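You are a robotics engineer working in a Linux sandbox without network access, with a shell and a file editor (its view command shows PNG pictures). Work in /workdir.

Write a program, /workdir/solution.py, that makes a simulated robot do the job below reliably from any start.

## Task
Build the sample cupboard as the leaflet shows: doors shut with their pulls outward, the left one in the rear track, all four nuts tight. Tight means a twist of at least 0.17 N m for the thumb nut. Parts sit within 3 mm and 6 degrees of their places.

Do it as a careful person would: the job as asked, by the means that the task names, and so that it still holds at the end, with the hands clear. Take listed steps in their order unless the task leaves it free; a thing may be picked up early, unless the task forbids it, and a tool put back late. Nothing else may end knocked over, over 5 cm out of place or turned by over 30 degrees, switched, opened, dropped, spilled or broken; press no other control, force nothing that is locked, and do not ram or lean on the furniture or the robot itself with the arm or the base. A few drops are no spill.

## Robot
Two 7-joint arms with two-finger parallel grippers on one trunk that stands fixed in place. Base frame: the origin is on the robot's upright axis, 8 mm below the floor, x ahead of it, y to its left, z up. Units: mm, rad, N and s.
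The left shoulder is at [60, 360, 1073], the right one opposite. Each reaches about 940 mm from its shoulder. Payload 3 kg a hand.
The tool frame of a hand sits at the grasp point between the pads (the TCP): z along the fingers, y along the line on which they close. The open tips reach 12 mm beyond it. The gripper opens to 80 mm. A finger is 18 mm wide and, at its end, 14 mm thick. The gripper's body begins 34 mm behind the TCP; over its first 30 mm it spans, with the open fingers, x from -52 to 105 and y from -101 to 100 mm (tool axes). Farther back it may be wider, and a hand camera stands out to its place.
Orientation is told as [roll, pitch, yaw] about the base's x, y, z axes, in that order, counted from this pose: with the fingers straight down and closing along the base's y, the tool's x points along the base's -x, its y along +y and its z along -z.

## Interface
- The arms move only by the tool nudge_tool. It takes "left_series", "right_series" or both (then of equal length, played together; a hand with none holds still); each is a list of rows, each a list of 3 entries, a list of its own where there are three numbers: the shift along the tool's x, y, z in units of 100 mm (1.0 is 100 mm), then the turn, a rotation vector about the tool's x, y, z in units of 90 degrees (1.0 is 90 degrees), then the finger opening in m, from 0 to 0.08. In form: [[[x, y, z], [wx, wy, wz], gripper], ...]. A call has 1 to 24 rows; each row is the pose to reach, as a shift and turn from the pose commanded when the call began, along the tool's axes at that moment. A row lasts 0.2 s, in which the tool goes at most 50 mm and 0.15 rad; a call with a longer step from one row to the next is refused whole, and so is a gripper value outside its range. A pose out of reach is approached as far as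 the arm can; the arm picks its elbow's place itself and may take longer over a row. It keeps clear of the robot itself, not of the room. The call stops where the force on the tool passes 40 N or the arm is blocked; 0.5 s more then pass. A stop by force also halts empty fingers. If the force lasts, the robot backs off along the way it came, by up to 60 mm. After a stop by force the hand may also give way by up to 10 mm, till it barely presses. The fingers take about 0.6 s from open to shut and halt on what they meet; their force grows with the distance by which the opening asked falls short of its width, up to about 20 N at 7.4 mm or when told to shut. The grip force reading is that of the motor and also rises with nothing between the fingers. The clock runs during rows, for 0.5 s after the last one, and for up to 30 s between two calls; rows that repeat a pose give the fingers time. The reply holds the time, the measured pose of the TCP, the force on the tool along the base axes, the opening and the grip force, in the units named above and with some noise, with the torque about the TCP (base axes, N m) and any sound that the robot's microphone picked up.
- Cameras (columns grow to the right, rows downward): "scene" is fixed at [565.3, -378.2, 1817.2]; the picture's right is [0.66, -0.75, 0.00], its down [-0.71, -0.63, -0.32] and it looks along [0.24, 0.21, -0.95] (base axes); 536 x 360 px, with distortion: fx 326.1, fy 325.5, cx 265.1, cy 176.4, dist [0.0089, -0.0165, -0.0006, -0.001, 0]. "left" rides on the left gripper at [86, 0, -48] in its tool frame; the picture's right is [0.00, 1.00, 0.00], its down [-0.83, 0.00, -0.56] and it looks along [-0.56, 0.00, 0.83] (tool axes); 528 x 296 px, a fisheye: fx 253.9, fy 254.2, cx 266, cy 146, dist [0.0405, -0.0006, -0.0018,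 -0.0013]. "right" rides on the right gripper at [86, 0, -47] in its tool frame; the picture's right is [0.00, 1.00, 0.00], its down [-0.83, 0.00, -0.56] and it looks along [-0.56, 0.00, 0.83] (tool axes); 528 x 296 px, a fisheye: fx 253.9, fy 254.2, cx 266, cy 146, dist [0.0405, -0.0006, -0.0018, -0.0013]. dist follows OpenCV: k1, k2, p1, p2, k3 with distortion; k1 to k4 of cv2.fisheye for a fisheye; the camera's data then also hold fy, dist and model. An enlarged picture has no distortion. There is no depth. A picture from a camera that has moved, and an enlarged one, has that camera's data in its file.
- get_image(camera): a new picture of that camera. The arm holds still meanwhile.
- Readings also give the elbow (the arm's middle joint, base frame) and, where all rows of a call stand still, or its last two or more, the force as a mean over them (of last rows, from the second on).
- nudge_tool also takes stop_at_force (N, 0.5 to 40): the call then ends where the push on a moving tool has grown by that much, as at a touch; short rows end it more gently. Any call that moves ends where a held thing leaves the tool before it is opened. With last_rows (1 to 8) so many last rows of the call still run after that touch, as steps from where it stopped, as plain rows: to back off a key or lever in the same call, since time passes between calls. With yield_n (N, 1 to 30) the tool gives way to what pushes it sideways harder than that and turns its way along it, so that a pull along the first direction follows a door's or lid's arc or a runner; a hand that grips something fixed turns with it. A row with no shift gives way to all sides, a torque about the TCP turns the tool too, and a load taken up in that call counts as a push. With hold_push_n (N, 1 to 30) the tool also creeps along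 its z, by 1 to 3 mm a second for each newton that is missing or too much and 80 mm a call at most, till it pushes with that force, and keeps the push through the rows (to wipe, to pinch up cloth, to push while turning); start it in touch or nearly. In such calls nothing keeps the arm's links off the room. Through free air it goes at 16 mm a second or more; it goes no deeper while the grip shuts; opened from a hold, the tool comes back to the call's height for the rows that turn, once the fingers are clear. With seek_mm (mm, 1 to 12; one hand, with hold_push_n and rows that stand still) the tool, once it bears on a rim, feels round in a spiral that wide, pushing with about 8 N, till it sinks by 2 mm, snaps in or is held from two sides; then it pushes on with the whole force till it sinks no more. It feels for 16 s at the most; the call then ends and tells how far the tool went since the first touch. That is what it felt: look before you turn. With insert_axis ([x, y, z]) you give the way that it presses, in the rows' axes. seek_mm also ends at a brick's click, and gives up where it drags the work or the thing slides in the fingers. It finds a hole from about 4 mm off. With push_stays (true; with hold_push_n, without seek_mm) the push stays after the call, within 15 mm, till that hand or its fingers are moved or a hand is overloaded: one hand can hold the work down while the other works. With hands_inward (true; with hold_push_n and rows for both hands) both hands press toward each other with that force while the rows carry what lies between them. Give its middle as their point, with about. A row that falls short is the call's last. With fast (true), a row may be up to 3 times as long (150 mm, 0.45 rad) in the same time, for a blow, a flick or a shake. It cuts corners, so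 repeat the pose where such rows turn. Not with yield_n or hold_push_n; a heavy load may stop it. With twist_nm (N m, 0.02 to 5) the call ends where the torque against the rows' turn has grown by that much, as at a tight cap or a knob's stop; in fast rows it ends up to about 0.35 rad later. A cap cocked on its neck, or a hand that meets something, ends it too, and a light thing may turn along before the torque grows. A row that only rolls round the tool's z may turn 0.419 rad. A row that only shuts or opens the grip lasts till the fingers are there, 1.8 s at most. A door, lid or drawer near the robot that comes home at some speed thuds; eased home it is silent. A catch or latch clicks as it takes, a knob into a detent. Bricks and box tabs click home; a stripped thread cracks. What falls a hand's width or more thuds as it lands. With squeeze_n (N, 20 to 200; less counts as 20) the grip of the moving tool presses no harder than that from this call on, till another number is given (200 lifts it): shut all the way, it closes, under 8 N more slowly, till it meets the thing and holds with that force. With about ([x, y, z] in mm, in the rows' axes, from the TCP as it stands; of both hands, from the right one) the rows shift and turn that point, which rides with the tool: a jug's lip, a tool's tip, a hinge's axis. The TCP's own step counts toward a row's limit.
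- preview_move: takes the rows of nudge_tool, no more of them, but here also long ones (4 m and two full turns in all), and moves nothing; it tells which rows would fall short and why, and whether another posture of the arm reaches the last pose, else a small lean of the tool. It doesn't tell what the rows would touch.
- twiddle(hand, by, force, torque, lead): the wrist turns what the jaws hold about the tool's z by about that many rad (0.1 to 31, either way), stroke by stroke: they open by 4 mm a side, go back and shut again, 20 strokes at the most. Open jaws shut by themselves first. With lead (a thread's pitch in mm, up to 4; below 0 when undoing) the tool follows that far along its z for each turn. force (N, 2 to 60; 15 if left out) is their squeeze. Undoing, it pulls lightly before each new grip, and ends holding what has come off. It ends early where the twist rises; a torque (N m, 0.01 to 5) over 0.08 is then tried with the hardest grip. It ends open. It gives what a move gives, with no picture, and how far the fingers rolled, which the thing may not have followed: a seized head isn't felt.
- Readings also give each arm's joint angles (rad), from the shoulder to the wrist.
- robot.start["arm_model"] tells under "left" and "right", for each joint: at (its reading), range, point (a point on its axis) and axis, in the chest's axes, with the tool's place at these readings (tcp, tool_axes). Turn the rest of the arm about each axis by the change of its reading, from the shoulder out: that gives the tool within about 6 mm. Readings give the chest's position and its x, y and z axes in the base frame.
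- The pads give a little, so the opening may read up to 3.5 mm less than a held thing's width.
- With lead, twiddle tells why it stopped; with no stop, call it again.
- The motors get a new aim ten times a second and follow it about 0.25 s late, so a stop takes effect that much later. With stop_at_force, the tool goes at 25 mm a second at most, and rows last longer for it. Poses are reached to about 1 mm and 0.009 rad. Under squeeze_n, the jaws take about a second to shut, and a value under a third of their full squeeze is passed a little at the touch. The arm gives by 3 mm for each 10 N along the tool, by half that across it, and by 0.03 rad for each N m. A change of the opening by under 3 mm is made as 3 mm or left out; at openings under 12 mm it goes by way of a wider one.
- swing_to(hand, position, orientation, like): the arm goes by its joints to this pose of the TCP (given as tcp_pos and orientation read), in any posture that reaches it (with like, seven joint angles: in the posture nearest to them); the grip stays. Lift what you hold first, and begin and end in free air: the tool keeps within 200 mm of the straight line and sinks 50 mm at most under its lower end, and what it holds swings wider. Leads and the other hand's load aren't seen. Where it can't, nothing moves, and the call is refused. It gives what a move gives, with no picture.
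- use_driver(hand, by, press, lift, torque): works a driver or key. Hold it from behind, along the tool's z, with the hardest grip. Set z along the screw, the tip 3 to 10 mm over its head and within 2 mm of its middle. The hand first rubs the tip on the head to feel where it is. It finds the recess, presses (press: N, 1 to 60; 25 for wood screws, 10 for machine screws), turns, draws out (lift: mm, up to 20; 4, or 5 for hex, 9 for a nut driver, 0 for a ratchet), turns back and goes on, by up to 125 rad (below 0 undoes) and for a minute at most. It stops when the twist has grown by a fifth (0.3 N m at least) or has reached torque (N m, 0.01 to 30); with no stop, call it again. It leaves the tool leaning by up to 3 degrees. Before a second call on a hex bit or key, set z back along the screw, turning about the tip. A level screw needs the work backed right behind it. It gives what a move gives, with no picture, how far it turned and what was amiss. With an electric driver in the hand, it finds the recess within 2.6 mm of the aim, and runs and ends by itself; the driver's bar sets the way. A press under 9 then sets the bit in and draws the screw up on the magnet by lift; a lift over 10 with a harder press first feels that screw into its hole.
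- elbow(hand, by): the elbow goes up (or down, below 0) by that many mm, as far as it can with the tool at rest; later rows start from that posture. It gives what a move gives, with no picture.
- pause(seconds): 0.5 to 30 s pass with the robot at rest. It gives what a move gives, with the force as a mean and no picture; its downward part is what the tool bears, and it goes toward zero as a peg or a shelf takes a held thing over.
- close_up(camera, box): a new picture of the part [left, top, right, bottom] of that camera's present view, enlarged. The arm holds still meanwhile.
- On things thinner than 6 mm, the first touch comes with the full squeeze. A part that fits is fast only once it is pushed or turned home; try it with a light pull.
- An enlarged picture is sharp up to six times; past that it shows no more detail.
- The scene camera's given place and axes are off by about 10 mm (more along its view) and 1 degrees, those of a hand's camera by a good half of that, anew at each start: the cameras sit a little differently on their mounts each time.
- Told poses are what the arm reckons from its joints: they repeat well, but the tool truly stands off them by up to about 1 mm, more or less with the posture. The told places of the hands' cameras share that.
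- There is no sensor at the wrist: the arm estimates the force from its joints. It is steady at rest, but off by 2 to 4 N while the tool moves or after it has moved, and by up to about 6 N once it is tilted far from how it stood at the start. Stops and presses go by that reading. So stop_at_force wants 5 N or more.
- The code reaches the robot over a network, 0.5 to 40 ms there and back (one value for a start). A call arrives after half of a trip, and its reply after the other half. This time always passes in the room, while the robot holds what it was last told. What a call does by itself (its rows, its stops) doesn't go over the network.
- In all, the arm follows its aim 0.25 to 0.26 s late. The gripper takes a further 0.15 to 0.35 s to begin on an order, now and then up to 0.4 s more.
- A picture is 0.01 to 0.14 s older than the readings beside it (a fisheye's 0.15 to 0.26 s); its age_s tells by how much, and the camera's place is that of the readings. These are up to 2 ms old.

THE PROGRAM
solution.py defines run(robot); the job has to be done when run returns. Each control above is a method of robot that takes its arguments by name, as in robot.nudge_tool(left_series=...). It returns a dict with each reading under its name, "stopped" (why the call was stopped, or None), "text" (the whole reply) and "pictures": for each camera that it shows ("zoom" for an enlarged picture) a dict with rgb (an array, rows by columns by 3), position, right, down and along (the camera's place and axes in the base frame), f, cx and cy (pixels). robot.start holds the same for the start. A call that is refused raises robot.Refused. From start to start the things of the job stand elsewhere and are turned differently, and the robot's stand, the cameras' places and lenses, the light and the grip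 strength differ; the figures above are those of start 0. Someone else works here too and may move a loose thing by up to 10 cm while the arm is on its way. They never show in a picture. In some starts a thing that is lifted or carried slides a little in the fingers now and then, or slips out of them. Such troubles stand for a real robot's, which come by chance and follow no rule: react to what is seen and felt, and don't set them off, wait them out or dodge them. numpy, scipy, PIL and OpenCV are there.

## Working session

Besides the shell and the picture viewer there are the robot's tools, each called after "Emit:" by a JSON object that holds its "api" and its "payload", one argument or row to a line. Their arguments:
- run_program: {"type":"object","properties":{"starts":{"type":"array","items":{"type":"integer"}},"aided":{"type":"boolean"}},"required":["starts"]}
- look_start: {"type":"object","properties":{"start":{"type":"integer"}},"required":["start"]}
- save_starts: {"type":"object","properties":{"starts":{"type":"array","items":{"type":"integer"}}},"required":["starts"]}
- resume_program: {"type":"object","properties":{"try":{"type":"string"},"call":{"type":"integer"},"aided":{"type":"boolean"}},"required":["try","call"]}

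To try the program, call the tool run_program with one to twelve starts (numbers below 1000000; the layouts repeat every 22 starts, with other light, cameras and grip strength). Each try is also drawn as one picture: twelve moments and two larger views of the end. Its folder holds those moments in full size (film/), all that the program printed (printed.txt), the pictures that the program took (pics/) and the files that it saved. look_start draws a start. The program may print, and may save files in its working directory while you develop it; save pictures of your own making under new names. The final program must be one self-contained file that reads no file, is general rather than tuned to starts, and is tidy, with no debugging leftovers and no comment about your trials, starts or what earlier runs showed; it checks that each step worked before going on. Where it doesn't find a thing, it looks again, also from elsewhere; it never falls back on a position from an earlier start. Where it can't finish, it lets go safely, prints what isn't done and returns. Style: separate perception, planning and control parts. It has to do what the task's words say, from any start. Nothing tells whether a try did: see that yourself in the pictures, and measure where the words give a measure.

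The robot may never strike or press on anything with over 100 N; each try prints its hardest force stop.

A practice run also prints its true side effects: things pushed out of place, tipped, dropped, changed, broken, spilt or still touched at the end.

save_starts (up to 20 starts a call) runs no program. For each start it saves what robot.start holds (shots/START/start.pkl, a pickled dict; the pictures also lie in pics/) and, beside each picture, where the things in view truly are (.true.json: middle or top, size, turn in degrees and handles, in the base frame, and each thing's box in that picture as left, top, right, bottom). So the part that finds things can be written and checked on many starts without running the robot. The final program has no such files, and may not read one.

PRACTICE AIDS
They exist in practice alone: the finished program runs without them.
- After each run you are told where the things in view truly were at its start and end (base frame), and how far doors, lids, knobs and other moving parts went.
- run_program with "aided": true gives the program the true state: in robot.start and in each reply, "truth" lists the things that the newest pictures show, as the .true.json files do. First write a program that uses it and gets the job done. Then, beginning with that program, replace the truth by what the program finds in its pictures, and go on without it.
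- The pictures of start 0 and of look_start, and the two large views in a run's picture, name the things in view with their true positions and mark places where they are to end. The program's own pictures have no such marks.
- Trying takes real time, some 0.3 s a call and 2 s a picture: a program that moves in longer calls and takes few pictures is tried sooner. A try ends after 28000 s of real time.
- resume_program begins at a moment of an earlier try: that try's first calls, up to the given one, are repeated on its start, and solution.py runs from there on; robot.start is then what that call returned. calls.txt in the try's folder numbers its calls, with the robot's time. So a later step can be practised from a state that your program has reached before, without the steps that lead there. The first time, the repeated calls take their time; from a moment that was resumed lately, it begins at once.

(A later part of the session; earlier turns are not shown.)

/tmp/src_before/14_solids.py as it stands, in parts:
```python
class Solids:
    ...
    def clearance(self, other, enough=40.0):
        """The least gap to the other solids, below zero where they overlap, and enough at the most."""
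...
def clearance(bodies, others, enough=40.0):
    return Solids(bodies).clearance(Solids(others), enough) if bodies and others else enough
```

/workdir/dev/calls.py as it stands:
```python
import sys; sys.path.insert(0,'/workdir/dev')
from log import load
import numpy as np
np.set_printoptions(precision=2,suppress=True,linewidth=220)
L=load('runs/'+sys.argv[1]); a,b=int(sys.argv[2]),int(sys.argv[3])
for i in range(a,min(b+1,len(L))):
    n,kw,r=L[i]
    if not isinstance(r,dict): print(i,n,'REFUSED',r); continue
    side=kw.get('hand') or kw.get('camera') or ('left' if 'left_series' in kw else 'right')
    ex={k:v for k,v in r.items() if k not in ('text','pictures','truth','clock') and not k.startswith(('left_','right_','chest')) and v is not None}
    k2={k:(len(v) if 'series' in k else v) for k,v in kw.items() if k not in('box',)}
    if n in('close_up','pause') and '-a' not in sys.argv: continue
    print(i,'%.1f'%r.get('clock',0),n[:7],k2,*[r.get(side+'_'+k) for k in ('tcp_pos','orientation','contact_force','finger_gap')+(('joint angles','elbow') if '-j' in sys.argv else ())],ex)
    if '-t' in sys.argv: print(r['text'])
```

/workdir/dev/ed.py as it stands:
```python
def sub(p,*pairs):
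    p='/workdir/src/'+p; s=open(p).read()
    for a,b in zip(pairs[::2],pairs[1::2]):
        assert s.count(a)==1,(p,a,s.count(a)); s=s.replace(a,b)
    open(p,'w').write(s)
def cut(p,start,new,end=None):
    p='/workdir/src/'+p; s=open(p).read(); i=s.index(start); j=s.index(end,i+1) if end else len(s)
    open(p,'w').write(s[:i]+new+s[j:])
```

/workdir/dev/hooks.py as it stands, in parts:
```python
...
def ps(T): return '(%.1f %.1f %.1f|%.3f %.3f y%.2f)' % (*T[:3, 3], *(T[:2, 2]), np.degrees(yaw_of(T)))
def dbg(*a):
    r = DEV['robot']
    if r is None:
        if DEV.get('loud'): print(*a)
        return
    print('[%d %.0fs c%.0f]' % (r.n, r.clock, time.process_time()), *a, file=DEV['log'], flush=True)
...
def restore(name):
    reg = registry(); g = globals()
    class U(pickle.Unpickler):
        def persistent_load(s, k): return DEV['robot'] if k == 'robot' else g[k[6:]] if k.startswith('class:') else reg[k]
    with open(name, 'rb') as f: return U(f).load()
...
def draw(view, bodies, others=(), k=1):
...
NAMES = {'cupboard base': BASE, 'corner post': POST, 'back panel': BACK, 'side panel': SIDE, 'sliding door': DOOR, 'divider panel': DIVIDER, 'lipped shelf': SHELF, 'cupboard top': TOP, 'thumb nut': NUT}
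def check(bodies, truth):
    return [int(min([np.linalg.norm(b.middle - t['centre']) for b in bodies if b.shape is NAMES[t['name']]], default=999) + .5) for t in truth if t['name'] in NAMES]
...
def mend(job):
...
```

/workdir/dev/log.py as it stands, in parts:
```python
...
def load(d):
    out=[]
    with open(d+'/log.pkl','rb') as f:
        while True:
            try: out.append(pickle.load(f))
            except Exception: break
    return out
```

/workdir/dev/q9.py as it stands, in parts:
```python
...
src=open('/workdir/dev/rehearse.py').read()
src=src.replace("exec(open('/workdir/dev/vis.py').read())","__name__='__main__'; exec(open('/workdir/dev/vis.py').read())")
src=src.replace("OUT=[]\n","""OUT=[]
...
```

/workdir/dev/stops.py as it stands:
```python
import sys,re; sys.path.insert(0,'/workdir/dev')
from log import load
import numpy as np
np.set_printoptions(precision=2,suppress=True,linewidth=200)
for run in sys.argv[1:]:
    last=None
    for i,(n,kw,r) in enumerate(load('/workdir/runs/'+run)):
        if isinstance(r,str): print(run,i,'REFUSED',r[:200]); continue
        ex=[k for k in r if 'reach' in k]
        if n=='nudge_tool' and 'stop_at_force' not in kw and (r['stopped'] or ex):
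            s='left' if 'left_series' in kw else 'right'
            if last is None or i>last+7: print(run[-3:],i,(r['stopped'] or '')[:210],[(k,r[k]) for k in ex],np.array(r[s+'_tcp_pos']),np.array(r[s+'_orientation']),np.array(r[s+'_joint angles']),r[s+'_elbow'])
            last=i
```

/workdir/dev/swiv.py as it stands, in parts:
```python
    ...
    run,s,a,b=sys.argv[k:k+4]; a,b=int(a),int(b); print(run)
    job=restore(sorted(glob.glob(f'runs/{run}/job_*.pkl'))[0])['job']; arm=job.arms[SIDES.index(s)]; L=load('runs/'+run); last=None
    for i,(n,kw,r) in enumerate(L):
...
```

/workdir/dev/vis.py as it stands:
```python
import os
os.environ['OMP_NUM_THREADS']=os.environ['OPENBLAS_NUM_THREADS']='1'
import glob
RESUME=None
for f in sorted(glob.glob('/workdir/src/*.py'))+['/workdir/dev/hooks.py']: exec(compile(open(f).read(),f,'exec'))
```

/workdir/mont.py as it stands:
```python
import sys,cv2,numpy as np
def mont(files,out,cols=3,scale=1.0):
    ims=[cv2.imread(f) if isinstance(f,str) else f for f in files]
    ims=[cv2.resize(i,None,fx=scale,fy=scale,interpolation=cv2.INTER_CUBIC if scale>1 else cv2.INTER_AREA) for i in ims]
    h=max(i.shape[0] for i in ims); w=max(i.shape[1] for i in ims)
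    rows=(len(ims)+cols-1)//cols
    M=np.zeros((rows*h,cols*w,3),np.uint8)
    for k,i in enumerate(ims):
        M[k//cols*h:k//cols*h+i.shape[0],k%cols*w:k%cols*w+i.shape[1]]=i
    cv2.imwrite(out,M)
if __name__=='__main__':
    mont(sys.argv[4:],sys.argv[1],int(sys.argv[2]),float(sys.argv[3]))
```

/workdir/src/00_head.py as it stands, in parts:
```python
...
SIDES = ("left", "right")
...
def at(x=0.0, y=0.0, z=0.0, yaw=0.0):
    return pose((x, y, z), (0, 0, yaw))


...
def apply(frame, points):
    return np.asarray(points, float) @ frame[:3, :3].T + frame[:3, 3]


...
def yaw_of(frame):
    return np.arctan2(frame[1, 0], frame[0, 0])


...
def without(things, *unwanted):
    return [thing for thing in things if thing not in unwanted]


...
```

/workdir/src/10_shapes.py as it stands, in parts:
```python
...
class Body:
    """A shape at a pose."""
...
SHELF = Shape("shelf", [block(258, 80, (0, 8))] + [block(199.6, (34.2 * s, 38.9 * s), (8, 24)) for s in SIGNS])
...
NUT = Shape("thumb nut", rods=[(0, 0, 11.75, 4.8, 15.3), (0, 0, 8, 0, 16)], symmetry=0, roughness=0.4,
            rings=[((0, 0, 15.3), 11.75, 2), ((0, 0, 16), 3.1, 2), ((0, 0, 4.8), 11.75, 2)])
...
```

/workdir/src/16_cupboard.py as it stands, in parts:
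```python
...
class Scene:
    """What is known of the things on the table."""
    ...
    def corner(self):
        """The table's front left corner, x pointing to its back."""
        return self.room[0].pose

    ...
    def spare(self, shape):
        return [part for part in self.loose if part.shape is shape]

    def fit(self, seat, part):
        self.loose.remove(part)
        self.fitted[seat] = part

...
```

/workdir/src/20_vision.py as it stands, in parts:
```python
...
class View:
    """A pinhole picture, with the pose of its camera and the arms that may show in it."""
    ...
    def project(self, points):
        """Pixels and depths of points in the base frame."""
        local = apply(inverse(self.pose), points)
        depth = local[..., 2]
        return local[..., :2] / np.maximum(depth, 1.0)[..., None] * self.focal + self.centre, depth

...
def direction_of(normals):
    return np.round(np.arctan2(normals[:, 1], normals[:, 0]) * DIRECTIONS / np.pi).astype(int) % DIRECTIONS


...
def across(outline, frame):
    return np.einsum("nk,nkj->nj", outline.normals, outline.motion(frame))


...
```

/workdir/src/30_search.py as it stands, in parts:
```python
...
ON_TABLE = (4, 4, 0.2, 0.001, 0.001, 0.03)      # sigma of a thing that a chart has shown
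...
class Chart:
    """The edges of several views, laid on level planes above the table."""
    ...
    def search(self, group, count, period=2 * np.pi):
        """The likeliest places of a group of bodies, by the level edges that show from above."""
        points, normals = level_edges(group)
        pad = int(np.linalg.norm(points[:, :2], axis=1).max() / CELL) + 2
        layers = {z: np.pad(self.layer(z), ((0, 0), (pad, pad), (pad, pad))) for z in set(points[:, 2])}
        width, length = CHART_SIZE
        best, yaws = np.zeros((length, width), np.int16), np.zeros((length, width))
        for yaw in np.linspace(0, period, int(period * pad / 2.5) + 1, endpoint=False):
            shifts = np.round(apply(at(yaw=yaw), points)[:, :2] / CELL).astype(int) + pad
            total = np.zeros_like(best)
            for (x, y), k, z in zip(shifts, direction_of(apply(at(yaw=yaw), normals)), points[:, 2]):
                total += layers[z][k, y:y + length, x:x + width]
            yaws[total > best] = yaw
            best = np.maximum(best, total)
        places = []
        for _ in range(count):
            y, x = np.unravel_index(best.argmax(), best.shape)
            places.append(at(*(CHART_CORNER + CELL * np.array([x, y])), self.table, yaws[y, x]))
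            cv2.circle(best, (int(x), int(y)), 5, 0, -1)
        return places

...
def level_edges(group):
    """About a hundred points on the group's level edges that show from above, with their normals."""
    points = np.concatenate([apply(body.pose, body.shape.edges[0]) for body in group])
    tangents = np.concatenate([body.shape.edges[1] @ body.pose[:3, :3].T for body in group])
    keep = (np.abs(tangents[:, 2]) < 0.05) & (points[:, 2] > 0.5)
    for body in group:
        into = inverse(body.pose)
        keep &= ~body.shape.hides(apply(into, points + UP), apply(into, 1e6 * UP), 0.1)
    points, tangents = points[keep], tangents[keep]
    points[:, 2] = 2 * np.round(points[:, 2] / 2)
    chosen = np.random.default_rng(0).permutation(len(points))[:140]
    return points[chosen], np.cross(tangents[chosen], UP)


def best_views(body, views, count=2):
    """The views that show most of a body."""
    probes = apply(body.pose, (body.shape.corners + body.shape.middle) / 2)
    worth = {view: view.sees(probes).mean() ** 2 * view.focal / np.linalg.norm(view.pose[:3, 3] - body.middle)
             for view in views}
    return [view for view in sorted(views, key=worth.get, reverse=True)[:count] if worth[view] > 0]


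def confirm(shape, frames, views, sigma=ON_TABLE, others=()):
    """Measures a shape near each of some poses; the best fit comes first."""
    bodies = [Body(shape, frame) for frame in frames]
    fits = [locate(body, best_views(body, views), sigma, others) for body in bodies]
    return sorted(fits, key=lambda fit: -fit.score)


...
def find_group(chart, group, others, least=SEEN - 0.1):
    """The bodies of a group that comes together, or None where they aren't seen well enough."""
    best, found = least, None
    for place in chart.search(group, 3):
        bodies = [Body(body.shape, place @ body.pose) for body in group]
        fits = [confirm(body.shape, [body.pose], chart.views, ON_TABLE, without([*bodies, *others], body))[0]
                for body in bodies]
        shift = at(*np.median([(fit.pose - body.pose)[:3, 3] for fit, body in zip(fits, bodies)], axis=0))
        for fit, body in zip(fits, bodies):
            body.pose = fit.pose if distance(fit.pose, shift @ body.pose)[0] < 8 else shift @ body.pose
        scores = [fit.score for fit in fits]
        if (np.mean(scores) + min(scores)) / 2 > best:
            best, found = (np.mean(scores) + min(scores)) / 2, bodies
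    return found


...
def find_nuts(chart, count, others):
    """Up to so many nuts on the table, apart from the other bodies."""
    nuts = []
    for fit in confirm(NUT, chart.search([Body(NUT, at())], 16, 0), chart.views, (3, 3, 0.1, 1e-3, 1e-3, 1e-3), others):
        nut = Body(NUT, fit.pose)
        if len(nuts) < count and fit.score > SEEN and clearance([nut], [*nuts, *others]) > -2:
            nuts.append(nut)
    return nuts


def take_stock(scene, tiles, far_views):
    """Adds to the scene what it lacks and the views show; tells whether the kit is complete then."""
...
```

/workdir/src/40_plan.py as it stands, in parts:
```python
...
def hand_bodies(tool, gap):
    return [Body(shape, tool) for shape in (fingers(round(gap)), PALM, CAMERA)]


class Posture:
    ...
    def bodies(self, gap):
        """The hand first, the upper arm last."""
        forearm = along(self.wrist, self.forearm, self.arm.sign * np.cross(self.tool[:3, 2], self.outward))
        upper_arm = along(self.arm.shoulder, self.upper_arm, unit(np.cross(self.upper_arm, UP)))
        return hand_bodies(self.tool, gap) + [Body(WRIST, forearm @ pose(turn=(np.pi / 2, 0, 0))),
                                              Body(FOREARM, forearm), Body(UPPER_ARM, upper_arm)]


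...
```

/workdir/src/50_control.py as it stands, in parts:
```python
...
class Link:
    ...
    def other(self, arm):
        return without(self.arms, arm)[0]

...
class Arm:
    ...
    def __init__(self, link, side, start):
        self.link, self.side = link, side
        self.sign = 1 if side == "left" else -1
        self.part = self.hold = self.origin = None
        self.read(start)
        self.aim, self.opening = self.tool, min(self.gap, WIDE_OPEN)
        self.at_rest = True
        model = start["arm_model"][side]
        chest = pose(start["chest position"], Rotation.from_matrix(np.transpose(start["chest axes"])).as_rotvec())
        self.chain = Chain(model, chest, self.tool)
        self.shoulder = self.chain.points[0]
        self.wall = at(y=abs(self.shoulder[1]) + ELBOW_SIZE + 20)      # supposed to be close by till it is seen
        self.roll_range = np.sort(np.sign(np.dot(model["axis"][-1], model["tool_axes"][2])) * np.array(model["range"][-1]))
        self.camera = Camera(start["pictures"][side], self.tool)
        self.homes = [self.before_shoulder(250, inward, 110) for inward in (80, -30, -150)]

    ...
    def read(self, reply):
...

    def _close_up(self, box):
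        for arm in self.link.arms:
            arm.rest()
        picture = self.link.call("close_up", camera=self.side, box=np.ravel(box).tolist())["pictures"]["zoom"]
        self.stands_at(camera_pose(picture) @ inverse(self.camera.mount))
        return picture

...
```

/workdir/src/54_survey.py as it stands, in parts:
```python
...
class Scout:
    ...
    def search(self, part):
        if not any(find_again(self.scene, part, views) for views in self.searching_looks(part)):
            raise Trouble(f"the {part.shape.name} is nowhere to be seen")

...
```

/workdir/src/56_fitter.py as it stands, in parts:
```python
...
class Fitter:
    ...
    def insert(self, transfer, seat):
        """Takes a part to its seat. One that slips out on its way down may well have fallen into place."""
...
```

```bash
cd /workdir && python3 dev/calls.py 018_start144 562 568 | cut -c1-330; python3 dev/calls.py 018_start144 580 584 | cut -c1-330;  python3 dev/calls.py 018_start144 646 651 | cut -c1-330; python3 dev/calls.py 018_start152 122 127 | cut -c1-330; W=100 dev/d 018_start144 "held|==" | tail -12
```

```text
562 714.0 nudge_t {'right_series': 9, 'stop_at_force': 12.0} [824.7, -82.8, 754.6] [-0.167, -0.002, 1.359] [-1.2, 1.1, 1.2] 24.1 {"right joints allow a turn about the tool's z of": [3.316, -2.793]}
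563 715.5 nudge_t {'right_series': 3} [824.7, -82.6, 755.1] [-0.167, -0.002, 1.361] [-0.8, 0.9, 3.5] 4.5 {"right joints allow a turn about the tool's z of": [3.316, -2.793]}
564 716.2 nudge_t {'right_series': 1} [824.7, -82.6, 755.1] [-0.167, -0.002, 1.361] [-0.8, 0.9, 3.5] 4.5 {"right joints allow a turn about the tool's z of": [3.316, -2.793]}
565 718.5 nudge_t {'right_series': 9, 'stop_at_force': 24.0} [823.8, -83.0, 794.3] [-0.166, 0.0, 1.359] [-1.7, -0.9, -1.2] 4.5 {"right joints allow a turn about the tool's z of": [3.316, -2.793]}
566 719.3 nudge_t {'right_series': 1} [823.9, -83.0, 794.4] [-0.166, -0.002, 1.359] [-1.5, -0.7, -0.9] 4.5 {"right joints allow a turn about the tool's z of": [3.316, -2.793]}
567 0.0 preview {'right_series': 11} None None None None {'every row is in reach': ''}
568 721.1 nudge_t {'right_series': 11} [746.5, -80.3, 958.5] [-0.122, -0.002, 1.35] [-1.9, 1.1, -0.2] 0.0 {'stopped': 'stopped in row 7 (right hand): the held thing left the tool; the commanded pose is now the measured one', "right joints allow a turn about the tool's z of": [3.316, -2.967], 'heard': 'thud', 'stopped in row 7 (r
580 734.3 nudge_t {'right_series': 1} [820.0, -85.7, 754.2] [-0.173, -0.009, 1.337] [-1.4, -0.2, 0.3] 4.5 {"right joints allow a turn about the tool's z of": [3.316, -2.793]}
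581 736.6 nudge_t {'right_series': 9, 'stop_at_force': 24.0} [819.9, -85.4, 794.1] [-0.171, -0.007, 1.337] [-2.1, 0.2, -2.3] 4.5 {"right joints allow a turn about the tool's z of": [3.316, -2.793]}
582 737.3 nudge_t {'right_series': 1} [819.8, -85.1, 794.4] [-0.171, -0.009, 1.337] [-2.1, 0.3, -2.4] 4.5 {"right joints allow a turn about the tool's z of": [3.316, -2.793]}
583 0.0 preview {'right_series': 11} None None None None {'every row is in reach': ''}
584 739.1 nudge_t {'right_series': 11} [812.4, -84.9, 944.5] [-0.164, -0.005, 1.337] [-2.6, 1.2, -0.5] 0.0 {'stopped': 'stopped in row 5 (right hand): the held thing left the tool; the commanded pose is now the measured one', "right joints allow a turn about the tool's z of": [3.316, -2.793], 'stopped in row 5 (right hand)': 'th
646 812.0 nudge_t {'left_series': 3} [741.1, 307.4, 859.7] [0.005, 0.154, -1.861] [1.1, -0.3, 1.9] 8.1 {"left joints allow a turn about the tool's z of": [2.269, -4.189]}
647 812.8 nudge_t {'left_series': 1} [741.1, 307.4, 859.7] [0.005, 0.154, -1.861] [0.9, -0.4, 2.0] 8.1 {"left joints allow a turn about the tool's z of": [2.269, -4.189]}
648 814.7 nudge_t {'left_series': 7, 'stop_at_force': 24.0} [740.7, 307.6, 893.2] [0.005, 0.154, -1.861] [1.3, -0.7, 0.9] 8.1 {"left joints allow a turn about the tool's z of": [2.269, -4.189]}
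649 815.4 nudge_t {'left_series': 1} [741.0, 307.5, 905.5] [0.007, 0.154, -1.861] [0.7, -0.3, 0.3] 8.1 {"left joints allow a turn about the tool's z of": [2.269, -4.189]}
650 0.0 preview {'left_series': 13} None None None None {'every row is in reach': ''}
651 818.2 nudge_t {'left_series': 13} [626.6, 95.4, 1048.7] [0.0, 0.152, -1.826] [0.4, -0.4, -0.3] 0.0 {'stopped': 'stopped in row 10 (left hand): the held thing left the tool; the commanded pose is now the measured one', "left joints allow a turn about the tool's z of": [2.443, -3.316], 'heard': 'thud', 'stopped in row 10 (left
122 146.8 nudge_t {'right_series': 3} [570.3, 185.4, 752.1] [0.002, -0.148, 0.396] [1.0, 0.1, 1.4] 22.8 {"right joints allow a turn about the tool's z of": [1.92, -4.538]}
123 147.5 nudge_t {'right_series': 1} [570.3, 185.4, 752.1] [0.002, -0.148, 0.396] [1.0, 0.2, 1.4] 22.8 {"right joints allow a turn about the tool's z of": [1.92, -4.538]}
124 149.3 nudge_t {'right_series': 6, 'stop_at_force': 24.0} [570.2, 185.2, 781.5] [0.0, -0.148, 0.396] [0.5, 0.1, 0.1] 22.8 {"right joints allow a turn about the tool's z of": [1.92, -4.538]}
125 150.0 nudge_t {'right_series': 1} [570.2, 185.3, 781.6] [0.0, -0.148, 0.396] [0.5, 0.1, 0.2] 22.8 {"right joints allow a turn about the tool's z of": [1.92, -4.538]}
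126 0.0 preview {'right_series': 20} None None None None {'every row is in reach': ''}
127 151.7 nudge_t {'right_series': 20} [552.2, 137.8, 871.9] [0.002, -0.15, 0.396] [0.2, -0.1, 0.0] 0.0 {'stopped': 'stopped in row 4 (right hand): the held thing left the tool; the commanded pose is now the measured one', "right joints allow a turn about the tool's z of": [2.094, -4.538], 'stopped in row 4 (right hand)': 'the h
513 == divider
540 held [9.38 -0.39 -8.23 -3.39 -186.34 -1.15]
553 == shelf
568 SLIP (789.1 -69.3 938.7|-0.119 0.025 y-102.65) (864.5 -70.7 730.3|-0.011 0.001 y-101.76) stopped
572 == shelf
584 SLIP (856.0 -74.6 926.4|-0.160 0.033 y-103.40) (861.4 -74.6 730.2|-0.012 -0.002 y-103.53) stoppe
588 == shelf
600 == shelf
623 held [-1.96 0.55 -0.62 3.23 1.53 -1.94]
634 == left door
651 SLIP (626.8 96.0 928.2|-0.001 -0.002 y-104.62) (742.0 307.2 739.2|-0.007 0.002 y-106.39) stopped
655 == left door
```

View /workdir/runs/018_start144/film.png

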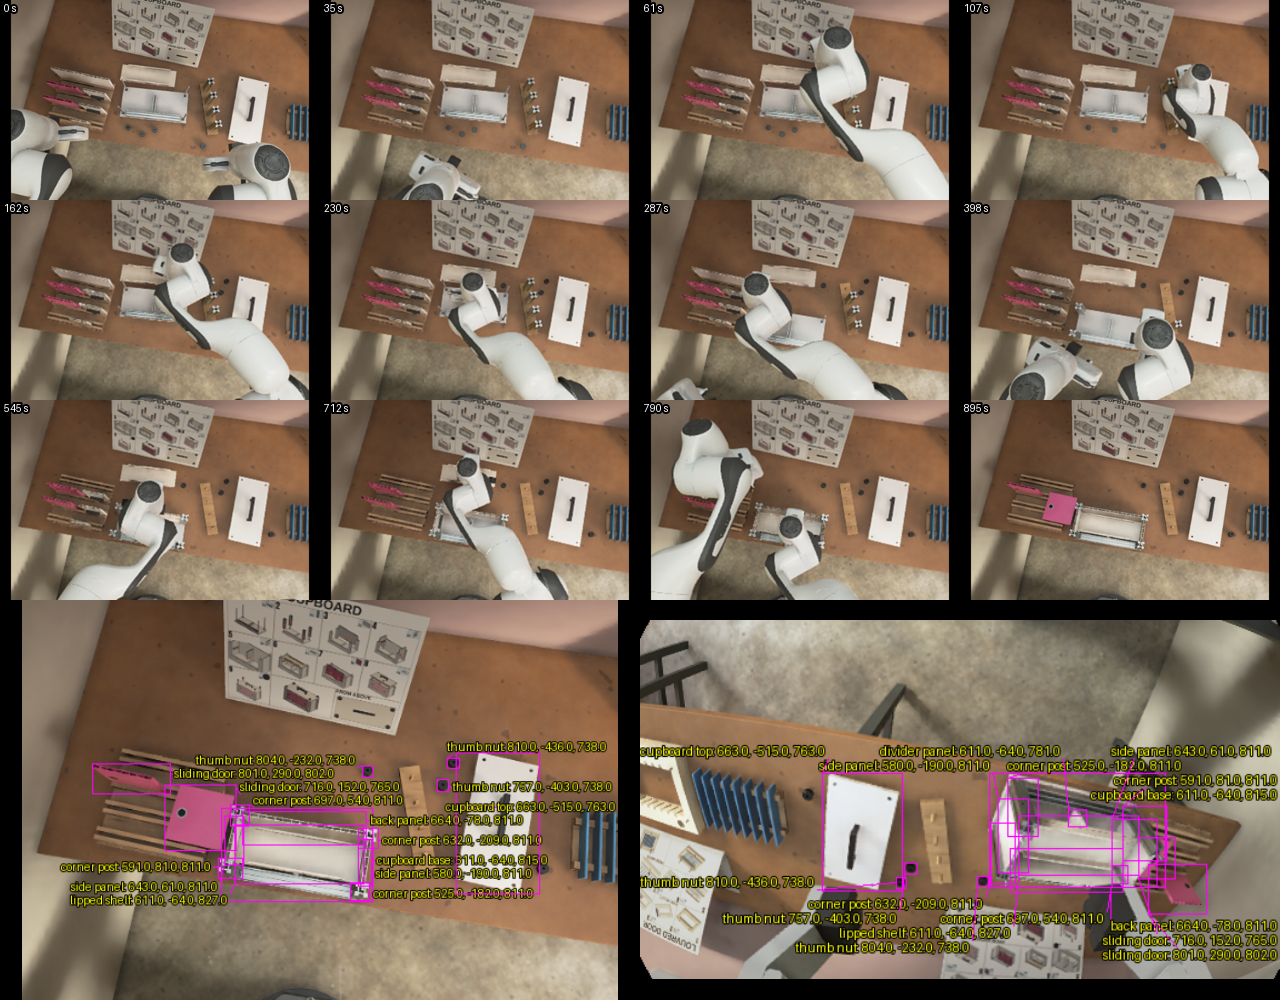

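```bash
cd /workdir && cat > dev/slides.py <<'E'
import sys,glob,re,numpy as np
H=dict(post=122,back=121,side=121,divider=60,door=118,shelf=22,top=39,nut=11)
for f in sorted(sum([glob.glob(f'/workdir/runs/{r}_start*/dbg.txt') for r in sys.argv[1:]],[])):
    out=[]; n=0
    for l in open(f):
        m=re.search(r'\] take (.*?) (left|right) ',l)
        if m: name=[k for k in [*H,'base'] if k in m[1]][0]; n+=1; first=True
        if 'SLIP' in l: out.append(name+' OUT')
        m=re.search(r'held \[(.*)\]',l)
        if m:
            v=np.array(m[1].split(),float); x=v[0]+H[name]*v[4]/1e3; y=v[1]-H[name]*v[3]/1e3
            if abs(v[2])>2.2 or np.hypot(x,y)>3.5 or np.linalg.norm(v[3:5])>45: out.append('%s%s x%.0f y%.0f z%.1f r%.0f'%(name,'' if first else '(again)',x,y,v[2],np.linalg.norm(v[3:5])))
            first=False
    print(f[-11:-8],n,'; '.join(out))
E
python3 dev/slides.py 016 018
```

```text
132 19 
133 20 
134 21 nut x1 y-1 z-0.6 r51; nut x0 y-0 z-1.2 r48
135 12 
136 19 side(again) x-1 y0 z-2.6 r5; door(again) x1 y-0 z-6.4 r8; nut x-1 y-1 z-2.2 r39
137 9 
138 22 back x0 y-0 z2.7 r12; nut x-2 y2 z-0.9 r46; nut x0 y3 z-4.4 r39
139 6 
140 22 top x-4 y-0 z0.1 r1; nut x1 y-3 z-0.8 r53
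141 25 side x-2 y-0 z-5.5 r70; side OUT; divider OUT; shelf x-3 y-0 z-7.9 r14; top x3 y0 z-9.4 r5; nut x0 y1 z-1.3 r47
142 21 post x3 y-1 z3.1 r5; shelf x-1 y1 z2.4 r5; door x-0 y1 z2.4 r3; door x2 y-1 z2.6 r1; nut x-1 y-0 z0.3 r57; nut x1 y-1 z-0.9 r46; nut x3 y3 z-6.2 r30; nut x1 y2 z-2.3 r47
143 21 door x2 y-1 z2.5 r2; nut x-3 y0 z-2.3 r43; nut x3 y2 z-1.8 r47
144 19 post x0 y1 z-14.7 r6; post x0 y1 z-3.7 r9; divider x-2 y-0 z-8.2 r186; shelf OUT; shelf OUT; door OUT
145 5 
146 13 post x0 y-1 z-2.5 r17
147 22 nut x1 y1 z-2.4 r30
148 21 nut x-2 y-1 z-2.6 r29; nut x-1 y-3 z-2.6 r39
149 22 post x-1 y-0 z-2.5 r11
150 21 post x-0 y0 z2.7 r5; side x-2 y1 z-2.6 r14; nut x-2 y-3 z-1.5 r45
151 21 nut x-4 y1 z-1.9 r31
152 26 nut OUT; post x-0 y-0 z-3.6 r4; top x2 y0 z-4.7 r6; nut x0 y-1 z-3.3 r36; nut x1 y-1 z-1.9 r45; nut x2 y2 z-2.7 r48; nut x2 y4 z-5.7 r42; nut x2 y3 z-4.5 r56; nut(again) x-1 y1 z-0.2 r88; nut(again) x0 y1 z-0.8 r93
153 21 post x0 y1 z2.5 r4; door x0 y-1 z2.6 r9; door x1 y0 z2.3 r10; top x2 y-0 z-7.3 r10
```

```bash
cd /workdir && cat > dev/when.py <<'E'
import sys,glob; sys.path.insert(0,'/workdir/dev')
from log import load
import numpy as np
for d in sorted(sum([glob.glob(f'/workdir/runs/{r}_start*') for r in sys.argv[1:]],[])):
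    L=load(d); H={}; out=[]
    for i,(n,kw,r) in enumerate(L):
        if not isinstance(r,dict) or 'left_tcp_pos' not in r or not r.get('truth'): continue
        for s in ('left','right'):
            p=np.array(r[s+'_tcp_pos']); rows=kw.get(s+'_series')
            if rows and rows[0][2]>0 or n=='twiddle': H.pop(s,None); continue
            T=[t for t in r['truth'] if 'base' not in t['name']]
            if s not in H:
                if rows and r[s+'_finger_gap']>2:
                    t=min(T,key=lambda t:np.linalg.norm([*t['centre'][:2],t['foot_top_z'][1]]-p))
                    if np.linalg.norm([*t['centre'][:2],t['foot_top_z'][1]]-p)<(85 if 'shelf' in t['name'] else 32): H[s]=dict(name=t['name'],z=t['centre'][2]-p[2],t=r['clock'],z0=p[2],last=p,lt=r['clock'])
                continue
            h=H[s]; t=min([t for t in T if t['name']==h['name']],key=lambda t:np.linalg.norm(t['centre']-p-[0,0,h['z']]),default=None)
            if t is None: continue
            z=t['centre'][2]-p[2]
            if h['z']-z>2.2 and (h['z']-z<30 or r[s+'_finger_gap']<2): out.append('%s %s t%.0f-%.0f h%.0f-%.0f%s'%(h['name'].split()[-1] if 'panel' not in h['name'] else h['name'][:4],'OUT' if r[s+'_finger_gap']<2 else '%.0fmm'%(h['z']-z),h['lt']-h['t'],r['clock']-h['t'],h['last'][2]-h['z0'],p[2]-h['z0'],'' if rows else ' still'))
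            h.update(z=z,last=p,lt=r['clock'])
            if r[s+'_finger_gap']<2: H.pop(s)
    if out: print(d[-12:],'; '.join(out))
E
python3 dev/when.py 009 010 011 016 018 2>&1 | cut -c1-500
```

```text
016_start132 shelf 9mm t4-8 h40-56
016_start133 shelf 3mm t4-7 h40-191
016_start134 shelf 3mm t4-5 h40-14
016_start136 side 3mm t28-32 h132-53; door 6mm t22-27 h174-78
016_start140 shelf 2mm t4-6 h39-192
016_start141 shelf 13mm t4-5 h39-13; side 6mm t3-7 h34-178; side OUT t1-2 h0-34; divi OUT t1-2 h0-34; shelf 6mm t4-6 h100-191; top 10mm t3-7 h30-170
018_start144 post 10mm t1-3 h0-45; post 4mm t4-7 h57-184; post 4mm t4-7 h56-186; divi 10mm t3-3 h34-46; shelf OUT t4-6 h39-203; shelf OUT t4-6 h40-190; door OUT t3-6 h46-189
018_start150 shelf 6mm t7-8 h39-24
018_start152 nut OUT t3-5 h30-120; post 3mm t1-3 h0-45; top 4mm t3-8 h41-184
018_start153 nut 7mm t3-8 h29-23; top 7mm t3-7 h41-183
```

```bash
cd /workdir && cat > dev/resurvey.py <<'E'
exec(open('/workdir/dev/vis.py').read())
def survey_views(run):
    d='/workdir/runs/'+run; job=restore(sorted(glob.glob(d+'/start_*.pkl')+glob.glob(d+'/job_*.pkl'),key=lambda f:f[-8:])[0])['job']; mend(job); L=load(d)
    looks={}
    for n,kw,r in L[1:]:
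        if not isinstance(r,dict): continue
        for a in job.arms: a.read(r)
        if n=='close_up':
            a=job.arms[SIDES.index(kw['camera'])]; p=dict(r['pictures']['zoom']); p['file']=d+'/v/'+p['file'].split('/')[-1]; p['rgb']=cv2.imread(p['file'])[:,:,::-1]
            looks.setdefault(a.side,[]).append(View(p,a.camera.offset,hand_bodies(a.tool,a.gap)[:2]+job.arms[0].link.other(a).bodies()[:6]))
        elif len(looks)==2 and n!='pause': break
    return job,list(looks.values()),L[0][2].get('truth')
def true_body(t): sh=NAMES[t['name']]; return Body(sh,at(*t['centre'],yaw=np.radians(t['yaw']))@at(*-sh.middle))
E
python3 - <<'E'
exec(open('/workdir/dev/resurvey.py').read())
ims=[]
for run in ('018_start145','018_start146'):
    job,looks,truth=survey_views(run); tiles=[v for vs in looks for v in vs[:-1]]
    B=[true_body(t) for t in truth]; sh=[b for b in B if b.shape is SHELF][0]
    print(run,ps(sh.pose),ps(job.scene.spare(SHELF)[0].pose))
    others=without(job.scene.things,*job.scene.spare(SHELF))
    f=confirm(SHELF,[sh.pose],tiles,ON_TABLE,others)[0]; print(' true',f.score)
    P=Chart(tiles,job.scene.table).search([Body(SHELF,at())],12)
    print([(np.int32(p[:2,3]).tolist(),round(confirm(SHELF,[p],tiles,ON_TABLE,others)[0].score,2)) for p in P])
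    ims.append(draw(best_views(sh,tiles)[0],[Body(SHELF,f.pose)],others))
cv2.imwrite('/tmp/a.png',np.hstack(ims))
E
python3 dev/stops.py 018_start145 | cut -c1-420
```

```text
018_start145 (747.0 -70.0 735.0|0.000 0.000 y-88.00) (385.7 -514.4 735.9|-0.000 0.001 y92.39)
 true 0.8893734748097112
[([390, -576], 0.4), ([387, -519], 0.42), ([390, -612], 0.41), ([387, -546], 0.41), ([387, -501], 0.44), ([384, -453], 0.44), ([393, -669], 0.4), ([381, -396], 0.41), ([390, -630], 0.44), ([393, -651], 0.43), ([393, -687], 0.43), ([384, -480], 0.43)]
018_start146 (669.0 22.0 732.0|0.000 0.000 y-79.00) (623.0 364.7 732.9|-0.000 -0.000 y-88.57)
 true 0.7377486927011445
[([669, 21], 0.74), ([537, 435], 0.47), ([618, 363], 0.75), ([318, -138], 0.38), ([537, 459], 0.39), ([309, -78], 0.35), ([621, 399], 0.65), ([618, 462], 0.34), ([537, 417], 0.45), ([537, 387], 0.53), ([615, 441], 0.41), ([408, 354], 0.62)]
145 154 stopped in row 14 (left hand): the arm was blocked; the commanded pose is now the measured one [] [ 311.8  279.  1183. ] [ 0. -0.  0.] [ 0.25 -0.96  0.04  2.57  0.03  1.53  0.27] [-146.1, 408.0, 1322.0]
145 193 stopped in row 17 (left hand): the arm was blocked; the commanded pose is now the measured one [] [ 358.4  228.7 1179.8] [ 0.01 -0.05  0.13] [ 0.31 -0.77  0.09  2.48  0.03  1.4   0.5 ] [-97.1, 403.0, 1355.8]
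145 207 stopped in row 18 (left hand): the arm was blocked (forearm on something outside); the commanded pose is now the measured one [] [ 330.  257. 1179.] [ 0.01 -0.02  0.05] [ 0.3  -0.89  0.05  2.55  0.03  1.47  0.37] [-126.1, 413.0, 1336.1]
```

View /tmp/a.png

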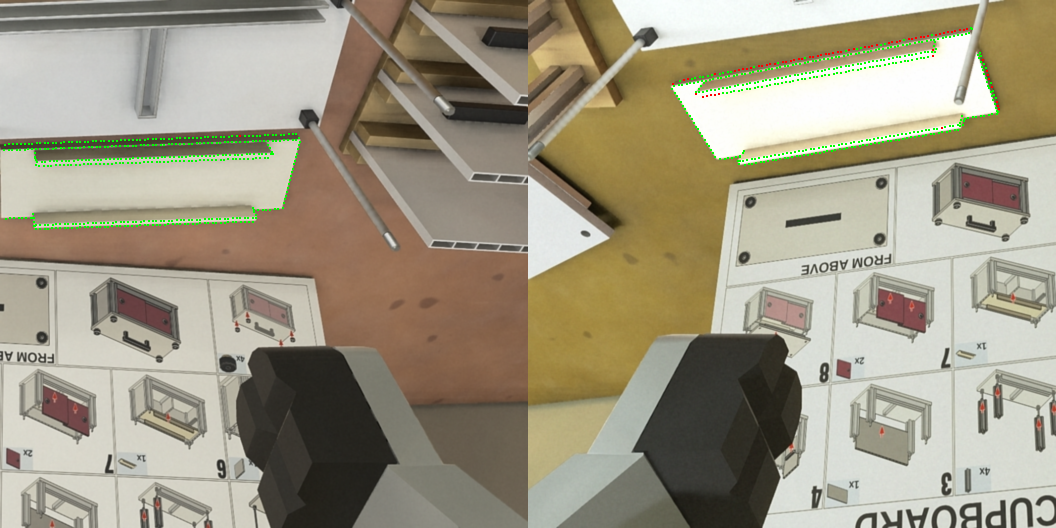

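```bash
cd /workdir && python3 - <<'E'
exec(open('/workdir/dev/ed.py').read())
sub('30_search.py','''        """The likeliest places of a group of bodies, by the level edges that show from above."""
        points, normals = level_edges(group)
''','''        """The likeliest places of a group of bodies, where its level edges show both lengthwise and across."""
        points, normals = level_edges(group)
        kinds = np.abs(normals).argmax(1)
''','''            total = np.zeros_like(best)
            for (x, y), k, z in zip(shifts, direction_of(apply(at(yaw=yaw), normals)), points[:, 2]):
                total += layers[z][k, y:y + length, x:x + width]
''','''            totals = np.zeros((2, length, width), np.int16)
            for kind, (x, y), k, z in zip(kinds, shifts, direction_of(apply(at(yaw=yaw), normals)), points[:, 2]):
                totals[kind] += layers[z][k, y:y + length, x:x + width]
            total = totals[0] + totals[1] + np.minimum(*totals)
''','''    """About a hundred points on the group's level edges that show from above, with their normals."""''',
'''    """Points on the group's level edges that show from above, as many lengthwise as across, with their normals."""''',
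'''    chosen = np.random.default_rng(0).permutation(len(points))[:140]
''','''    kinds, random = np.abs(tangents).argmax(1), np.random.default_rng(0)
    chosen = np.concatenate([random.permutation(np.flatnonzero(kinds == kind))[:70] for kind in (0, 1)])
''','''    for place in chart.search(group, 3):
        bodies = [Body(body.shape, place @ body.pose) for body in group]
''','''    candidates = ([Body(body.shape, place @ body.pose) for body in group] for place in chart.search(group, 30))
    for bodies in itertools.islice((bodies for bodies in candidates if clearance(bodies, others) > -8), 3 + 5 // len(group)):
''','''        if (np.mean(scores) + min(scores)) / 2 > best:''','''        dbg("  candidate", bodies[0].shape.name, ps(bodies[0].pose), round((np.mean(scores) + min(scores)) / 2, 2))  #DBG
        if (np.mean(scores) + min(scores)) / 2 > best:''',
'''        if len(nuts) < count and fit.score''','''        clearance([nut], [*nuts, *others]) > -2 and dbg("  candidate", "thumb nut", ps(nut.pose), round(fit.score, 2))  #DBG
        if len(nuts) < count and fit.score''')
E
cat >> dev/resurvey.py <<'E'
if len(sys.argv)>1:
    for run in sys.argv[1:]:
        job,looks,truth=survey_views(run); tiles=[v for vs in looks for v in vs[:-1]]; C={}
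        def dbg(*a): C.setdefault(a[1],[]).append((np.array(a[2][1:].split()[:2],float),a[3]))
        sc=Scene(job.scene.base); sc.table=job.scene.table; ok=take_stock(sc,tiles,[v[-1] for v in looks]); out=[]
        for k,c in C.items():
            i=int(np.argmax([s for _,s in c]))
            if k=='thumb nut': out.append('nuts %s'%[int(100*s) for _,s in c[3:5]]); continue
            near=[np.linalg.norm(p-c[i][0])<12 for p,_ in c]
            out.append('%s#%d %d/%d'%(k[:2],near.index(True),100*c[i][1],100*max([s for (p,s),n in zip(c,near) if not n],default=0)))
        print(run[-3:],ok,truth and max(check([sc.base]+sc.loose,truth)),*out,len(sc.fixtures),'corner %.0f %.0f %.1f'%(*sc.corner[:2,3],np.degrees(yaw_of(sc.corner))),flush=True)
E
R=$(cd runs; for d in 01[01]_* 016_* 018_*; do ls $d/start_*.pkl >/dev/null 2>&1 && echo $d; done); echo $R | wc -w
python3 dev/resurvey.py $(echo "$R" | awk 'NR%2') > /tmp/o1 2>&1 & python3 dev/resurvey.py $(echo "$R" | awk 'NR%2==0') > /tmp/o2 2>&1; wait; sort /tmp/o1 /tmp/o2
```

```text
15
115 True 2 ra#0 81/53 st#0 84/44 sh#0 89/61 to#0 82/40 nuts [80, 30] 4 corner 540 462 -13.1
118 True 4 ra#0 87/53 st#0 84/59 sh#0 84/60 to#0 93/41 nuts [79, 61] 4 corner 493 674 3.0
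122 True 3 ra#0 76/44 st#0 74/42 sh#0 74/48 to#0 77/39 nuts [67, 52] 4 corner 675 528 -13.5
128 True 3 ra#0 84/56 st#0 75/46 sh#0 71/53 to#0 93/43 nuts [67, 65] 4 corner 495 651 3.4
132 True 2 ra#0 87/0 st#0 89/50 sh#0 81/52 to#0 86/49 nuts [77, 62] 4 corner 561 550 -1.4
133 True 2 ra#0 86/51 st#0 88/52 sh#0 81/51 to#0 88/45 nuts [86, 66] 4 corner 563 587 -4.8
134 True 4 ra#0 85/0 st#0 86/60 sh#0 83/64 to#0 86/46 nuts [85, 65] 4 corner 553 618 -1.8
135 True 3 ra#0 89/0 st#0 83/56 sh#0 80/43 to#0 78/46 nuts [85, 63] 4 corner 360 805 13.3
136 True 2 ra#0 87/50 st#0 81/61 sh#0 79/48 to#0 82/46 nuts [76, 69] 4 corner 542 607 -10.8
137 True 3 ra#0 74/52 st#0 87/52 sh#0 89/59 to#0 80/38 nuts [63, 30] 4 corner 535 462 -12.8
138 True 3 ra#0 72/54 st#0 64/37 sh#0 75/53 to#0 81/41 nuts [75, 47] 4 corner 322 717 8.0
139 True 2 ra#0 77/40 st#0 81/56 sh#0 82/54 to#0 84/39 nuts [77, 57] 4 corner 289 648 13.1
140 True 4 ra#0 85/51 st#0 73/46 sh#0 83/61 to#0 95/48 nuts [61, 56] 4 corner 492 680 3.0
141 True 4 ra#0 84/0 st#0 87/56 sh#0 77/49 to#0 81/45 nuts [79, 64] 4 corner 608 563 -4.1
142 True 4 ra#0 82/50 st#0 77/44 sh#0 72/55 to#0 82/44 nuts [78, 56] 4 corner 352 706 10.3
```

```bash
cd /workdir && python3 - <<'E'
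s=open('dev/resurvey.py').read()
s=s.replace("        print(run[-3:],ok","""        for j,(p,score) in enumerate(C['thumb nut'][3:5]):
            b=Body(NUT,at(*p,sc.table)); v=best_views(b,tiles)[0]; x,y=np.int32(v.project(b.middle)[0])
            im=cv2.resize(cv2.getRectSubPix(np.uint8(v.image.clip(0,255))[:,:,::-1],(70,70),(int(x),int(y))),(120,120)); cv2.putText(im,'%s %d'%(run[-3:],100*score),(2,12),0,0.45,(0,0,255)); cv2.imwrite('/tmp/nut%d_%s.png'%(j,run[-3:]),im)
        print(run[-3:],ok""")
open('dev/resurvey.py','w').write(s)
E
rm -f /tmp/nut?_*; R=$(cd runs; ls -d 018_*)
python3 dev/resurvey.py $(echo "$R" | awk 'NR%2') > /tmp/o1 2>&1 & python3 dev/resurvey.py $(echo "$R" | awk 'NR%2==0') > /tmp/o2 2>&1; wait; sort /tmp/o1 /tmp/o2; python3 mont.py /tmp/a.png 11 1 /tmp/nut0_* /tmp/nut1_*; python3 - <<'E'
exec(open('/workdir/dev/vis.py').read())
print(ps(restore(sorted(glob.glob('/workdir/runs/018_start145/job_*'))[0])['job'].scene.corner))
E
```

```text
143 True 142 ra#0 81/61 st#0 82/49 sh#0 88/53 to#0 80/42 nuts [77, 77] 4 corner 323 800 14.7
144 True 2 ra#0 87/45 st#0 88/46 sh#0 88/67 to#0 85/50 nuts [84, 64] 4 corner 672 528 -13.5
145 True 2 ra#0 90/53 st#0 89/49 sh#0 89/62 to#0 83/48 nuts [86, 64] 4 corner 391 532 2.1
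146 True 2 ra#0 92/0 st#0 89/50 sh#0 75/52 to#0 85/46 nuts [82, 66] 4 corner 235 583 9.6
147 True 2 ra#0 90/62 st#0 87/50 sh#0 85/71 to#0 81/41 nuts [83, 70] 4 corner 500 507 -6.4
148 True 4 ra#0 83/41 st#0 93/33 sh#0 90/62 to#0 86/42 nuts [78, 59] 4 corner 626 424 -13.3
149 True 2 ra#0 88/0 st#0 75/49 sh#0 64/44 to#0 83/45 nuts [73, 59] 4 corner 201 643 14.0
150 True 399 ra#0 87/53 st#0 77/51 sh#1 78/68 to#0 89/40 nuts [63, 61] 3 corner 498 654 3.4
151 True 2 ra#0 82/56 st#0 84/49 sh#0 76/38 to#0 83/43 nuts [81, 60] 4 corner 405 605 2.5
152 True 2 ra#0 87/48 st#0 87/56 sh#0 84/44 to#0 92/42 nuts [87, 60] 4 corner 502 701 -0.7
153 True 3 ra#0 87/49 st#0 77/44 sh#0 73/61 to#0 76/40 nuts [77, 57] 4 corner 398 673 3.9
(396.7 567.2 736.0|0.000 0.000 y-3.44)
```

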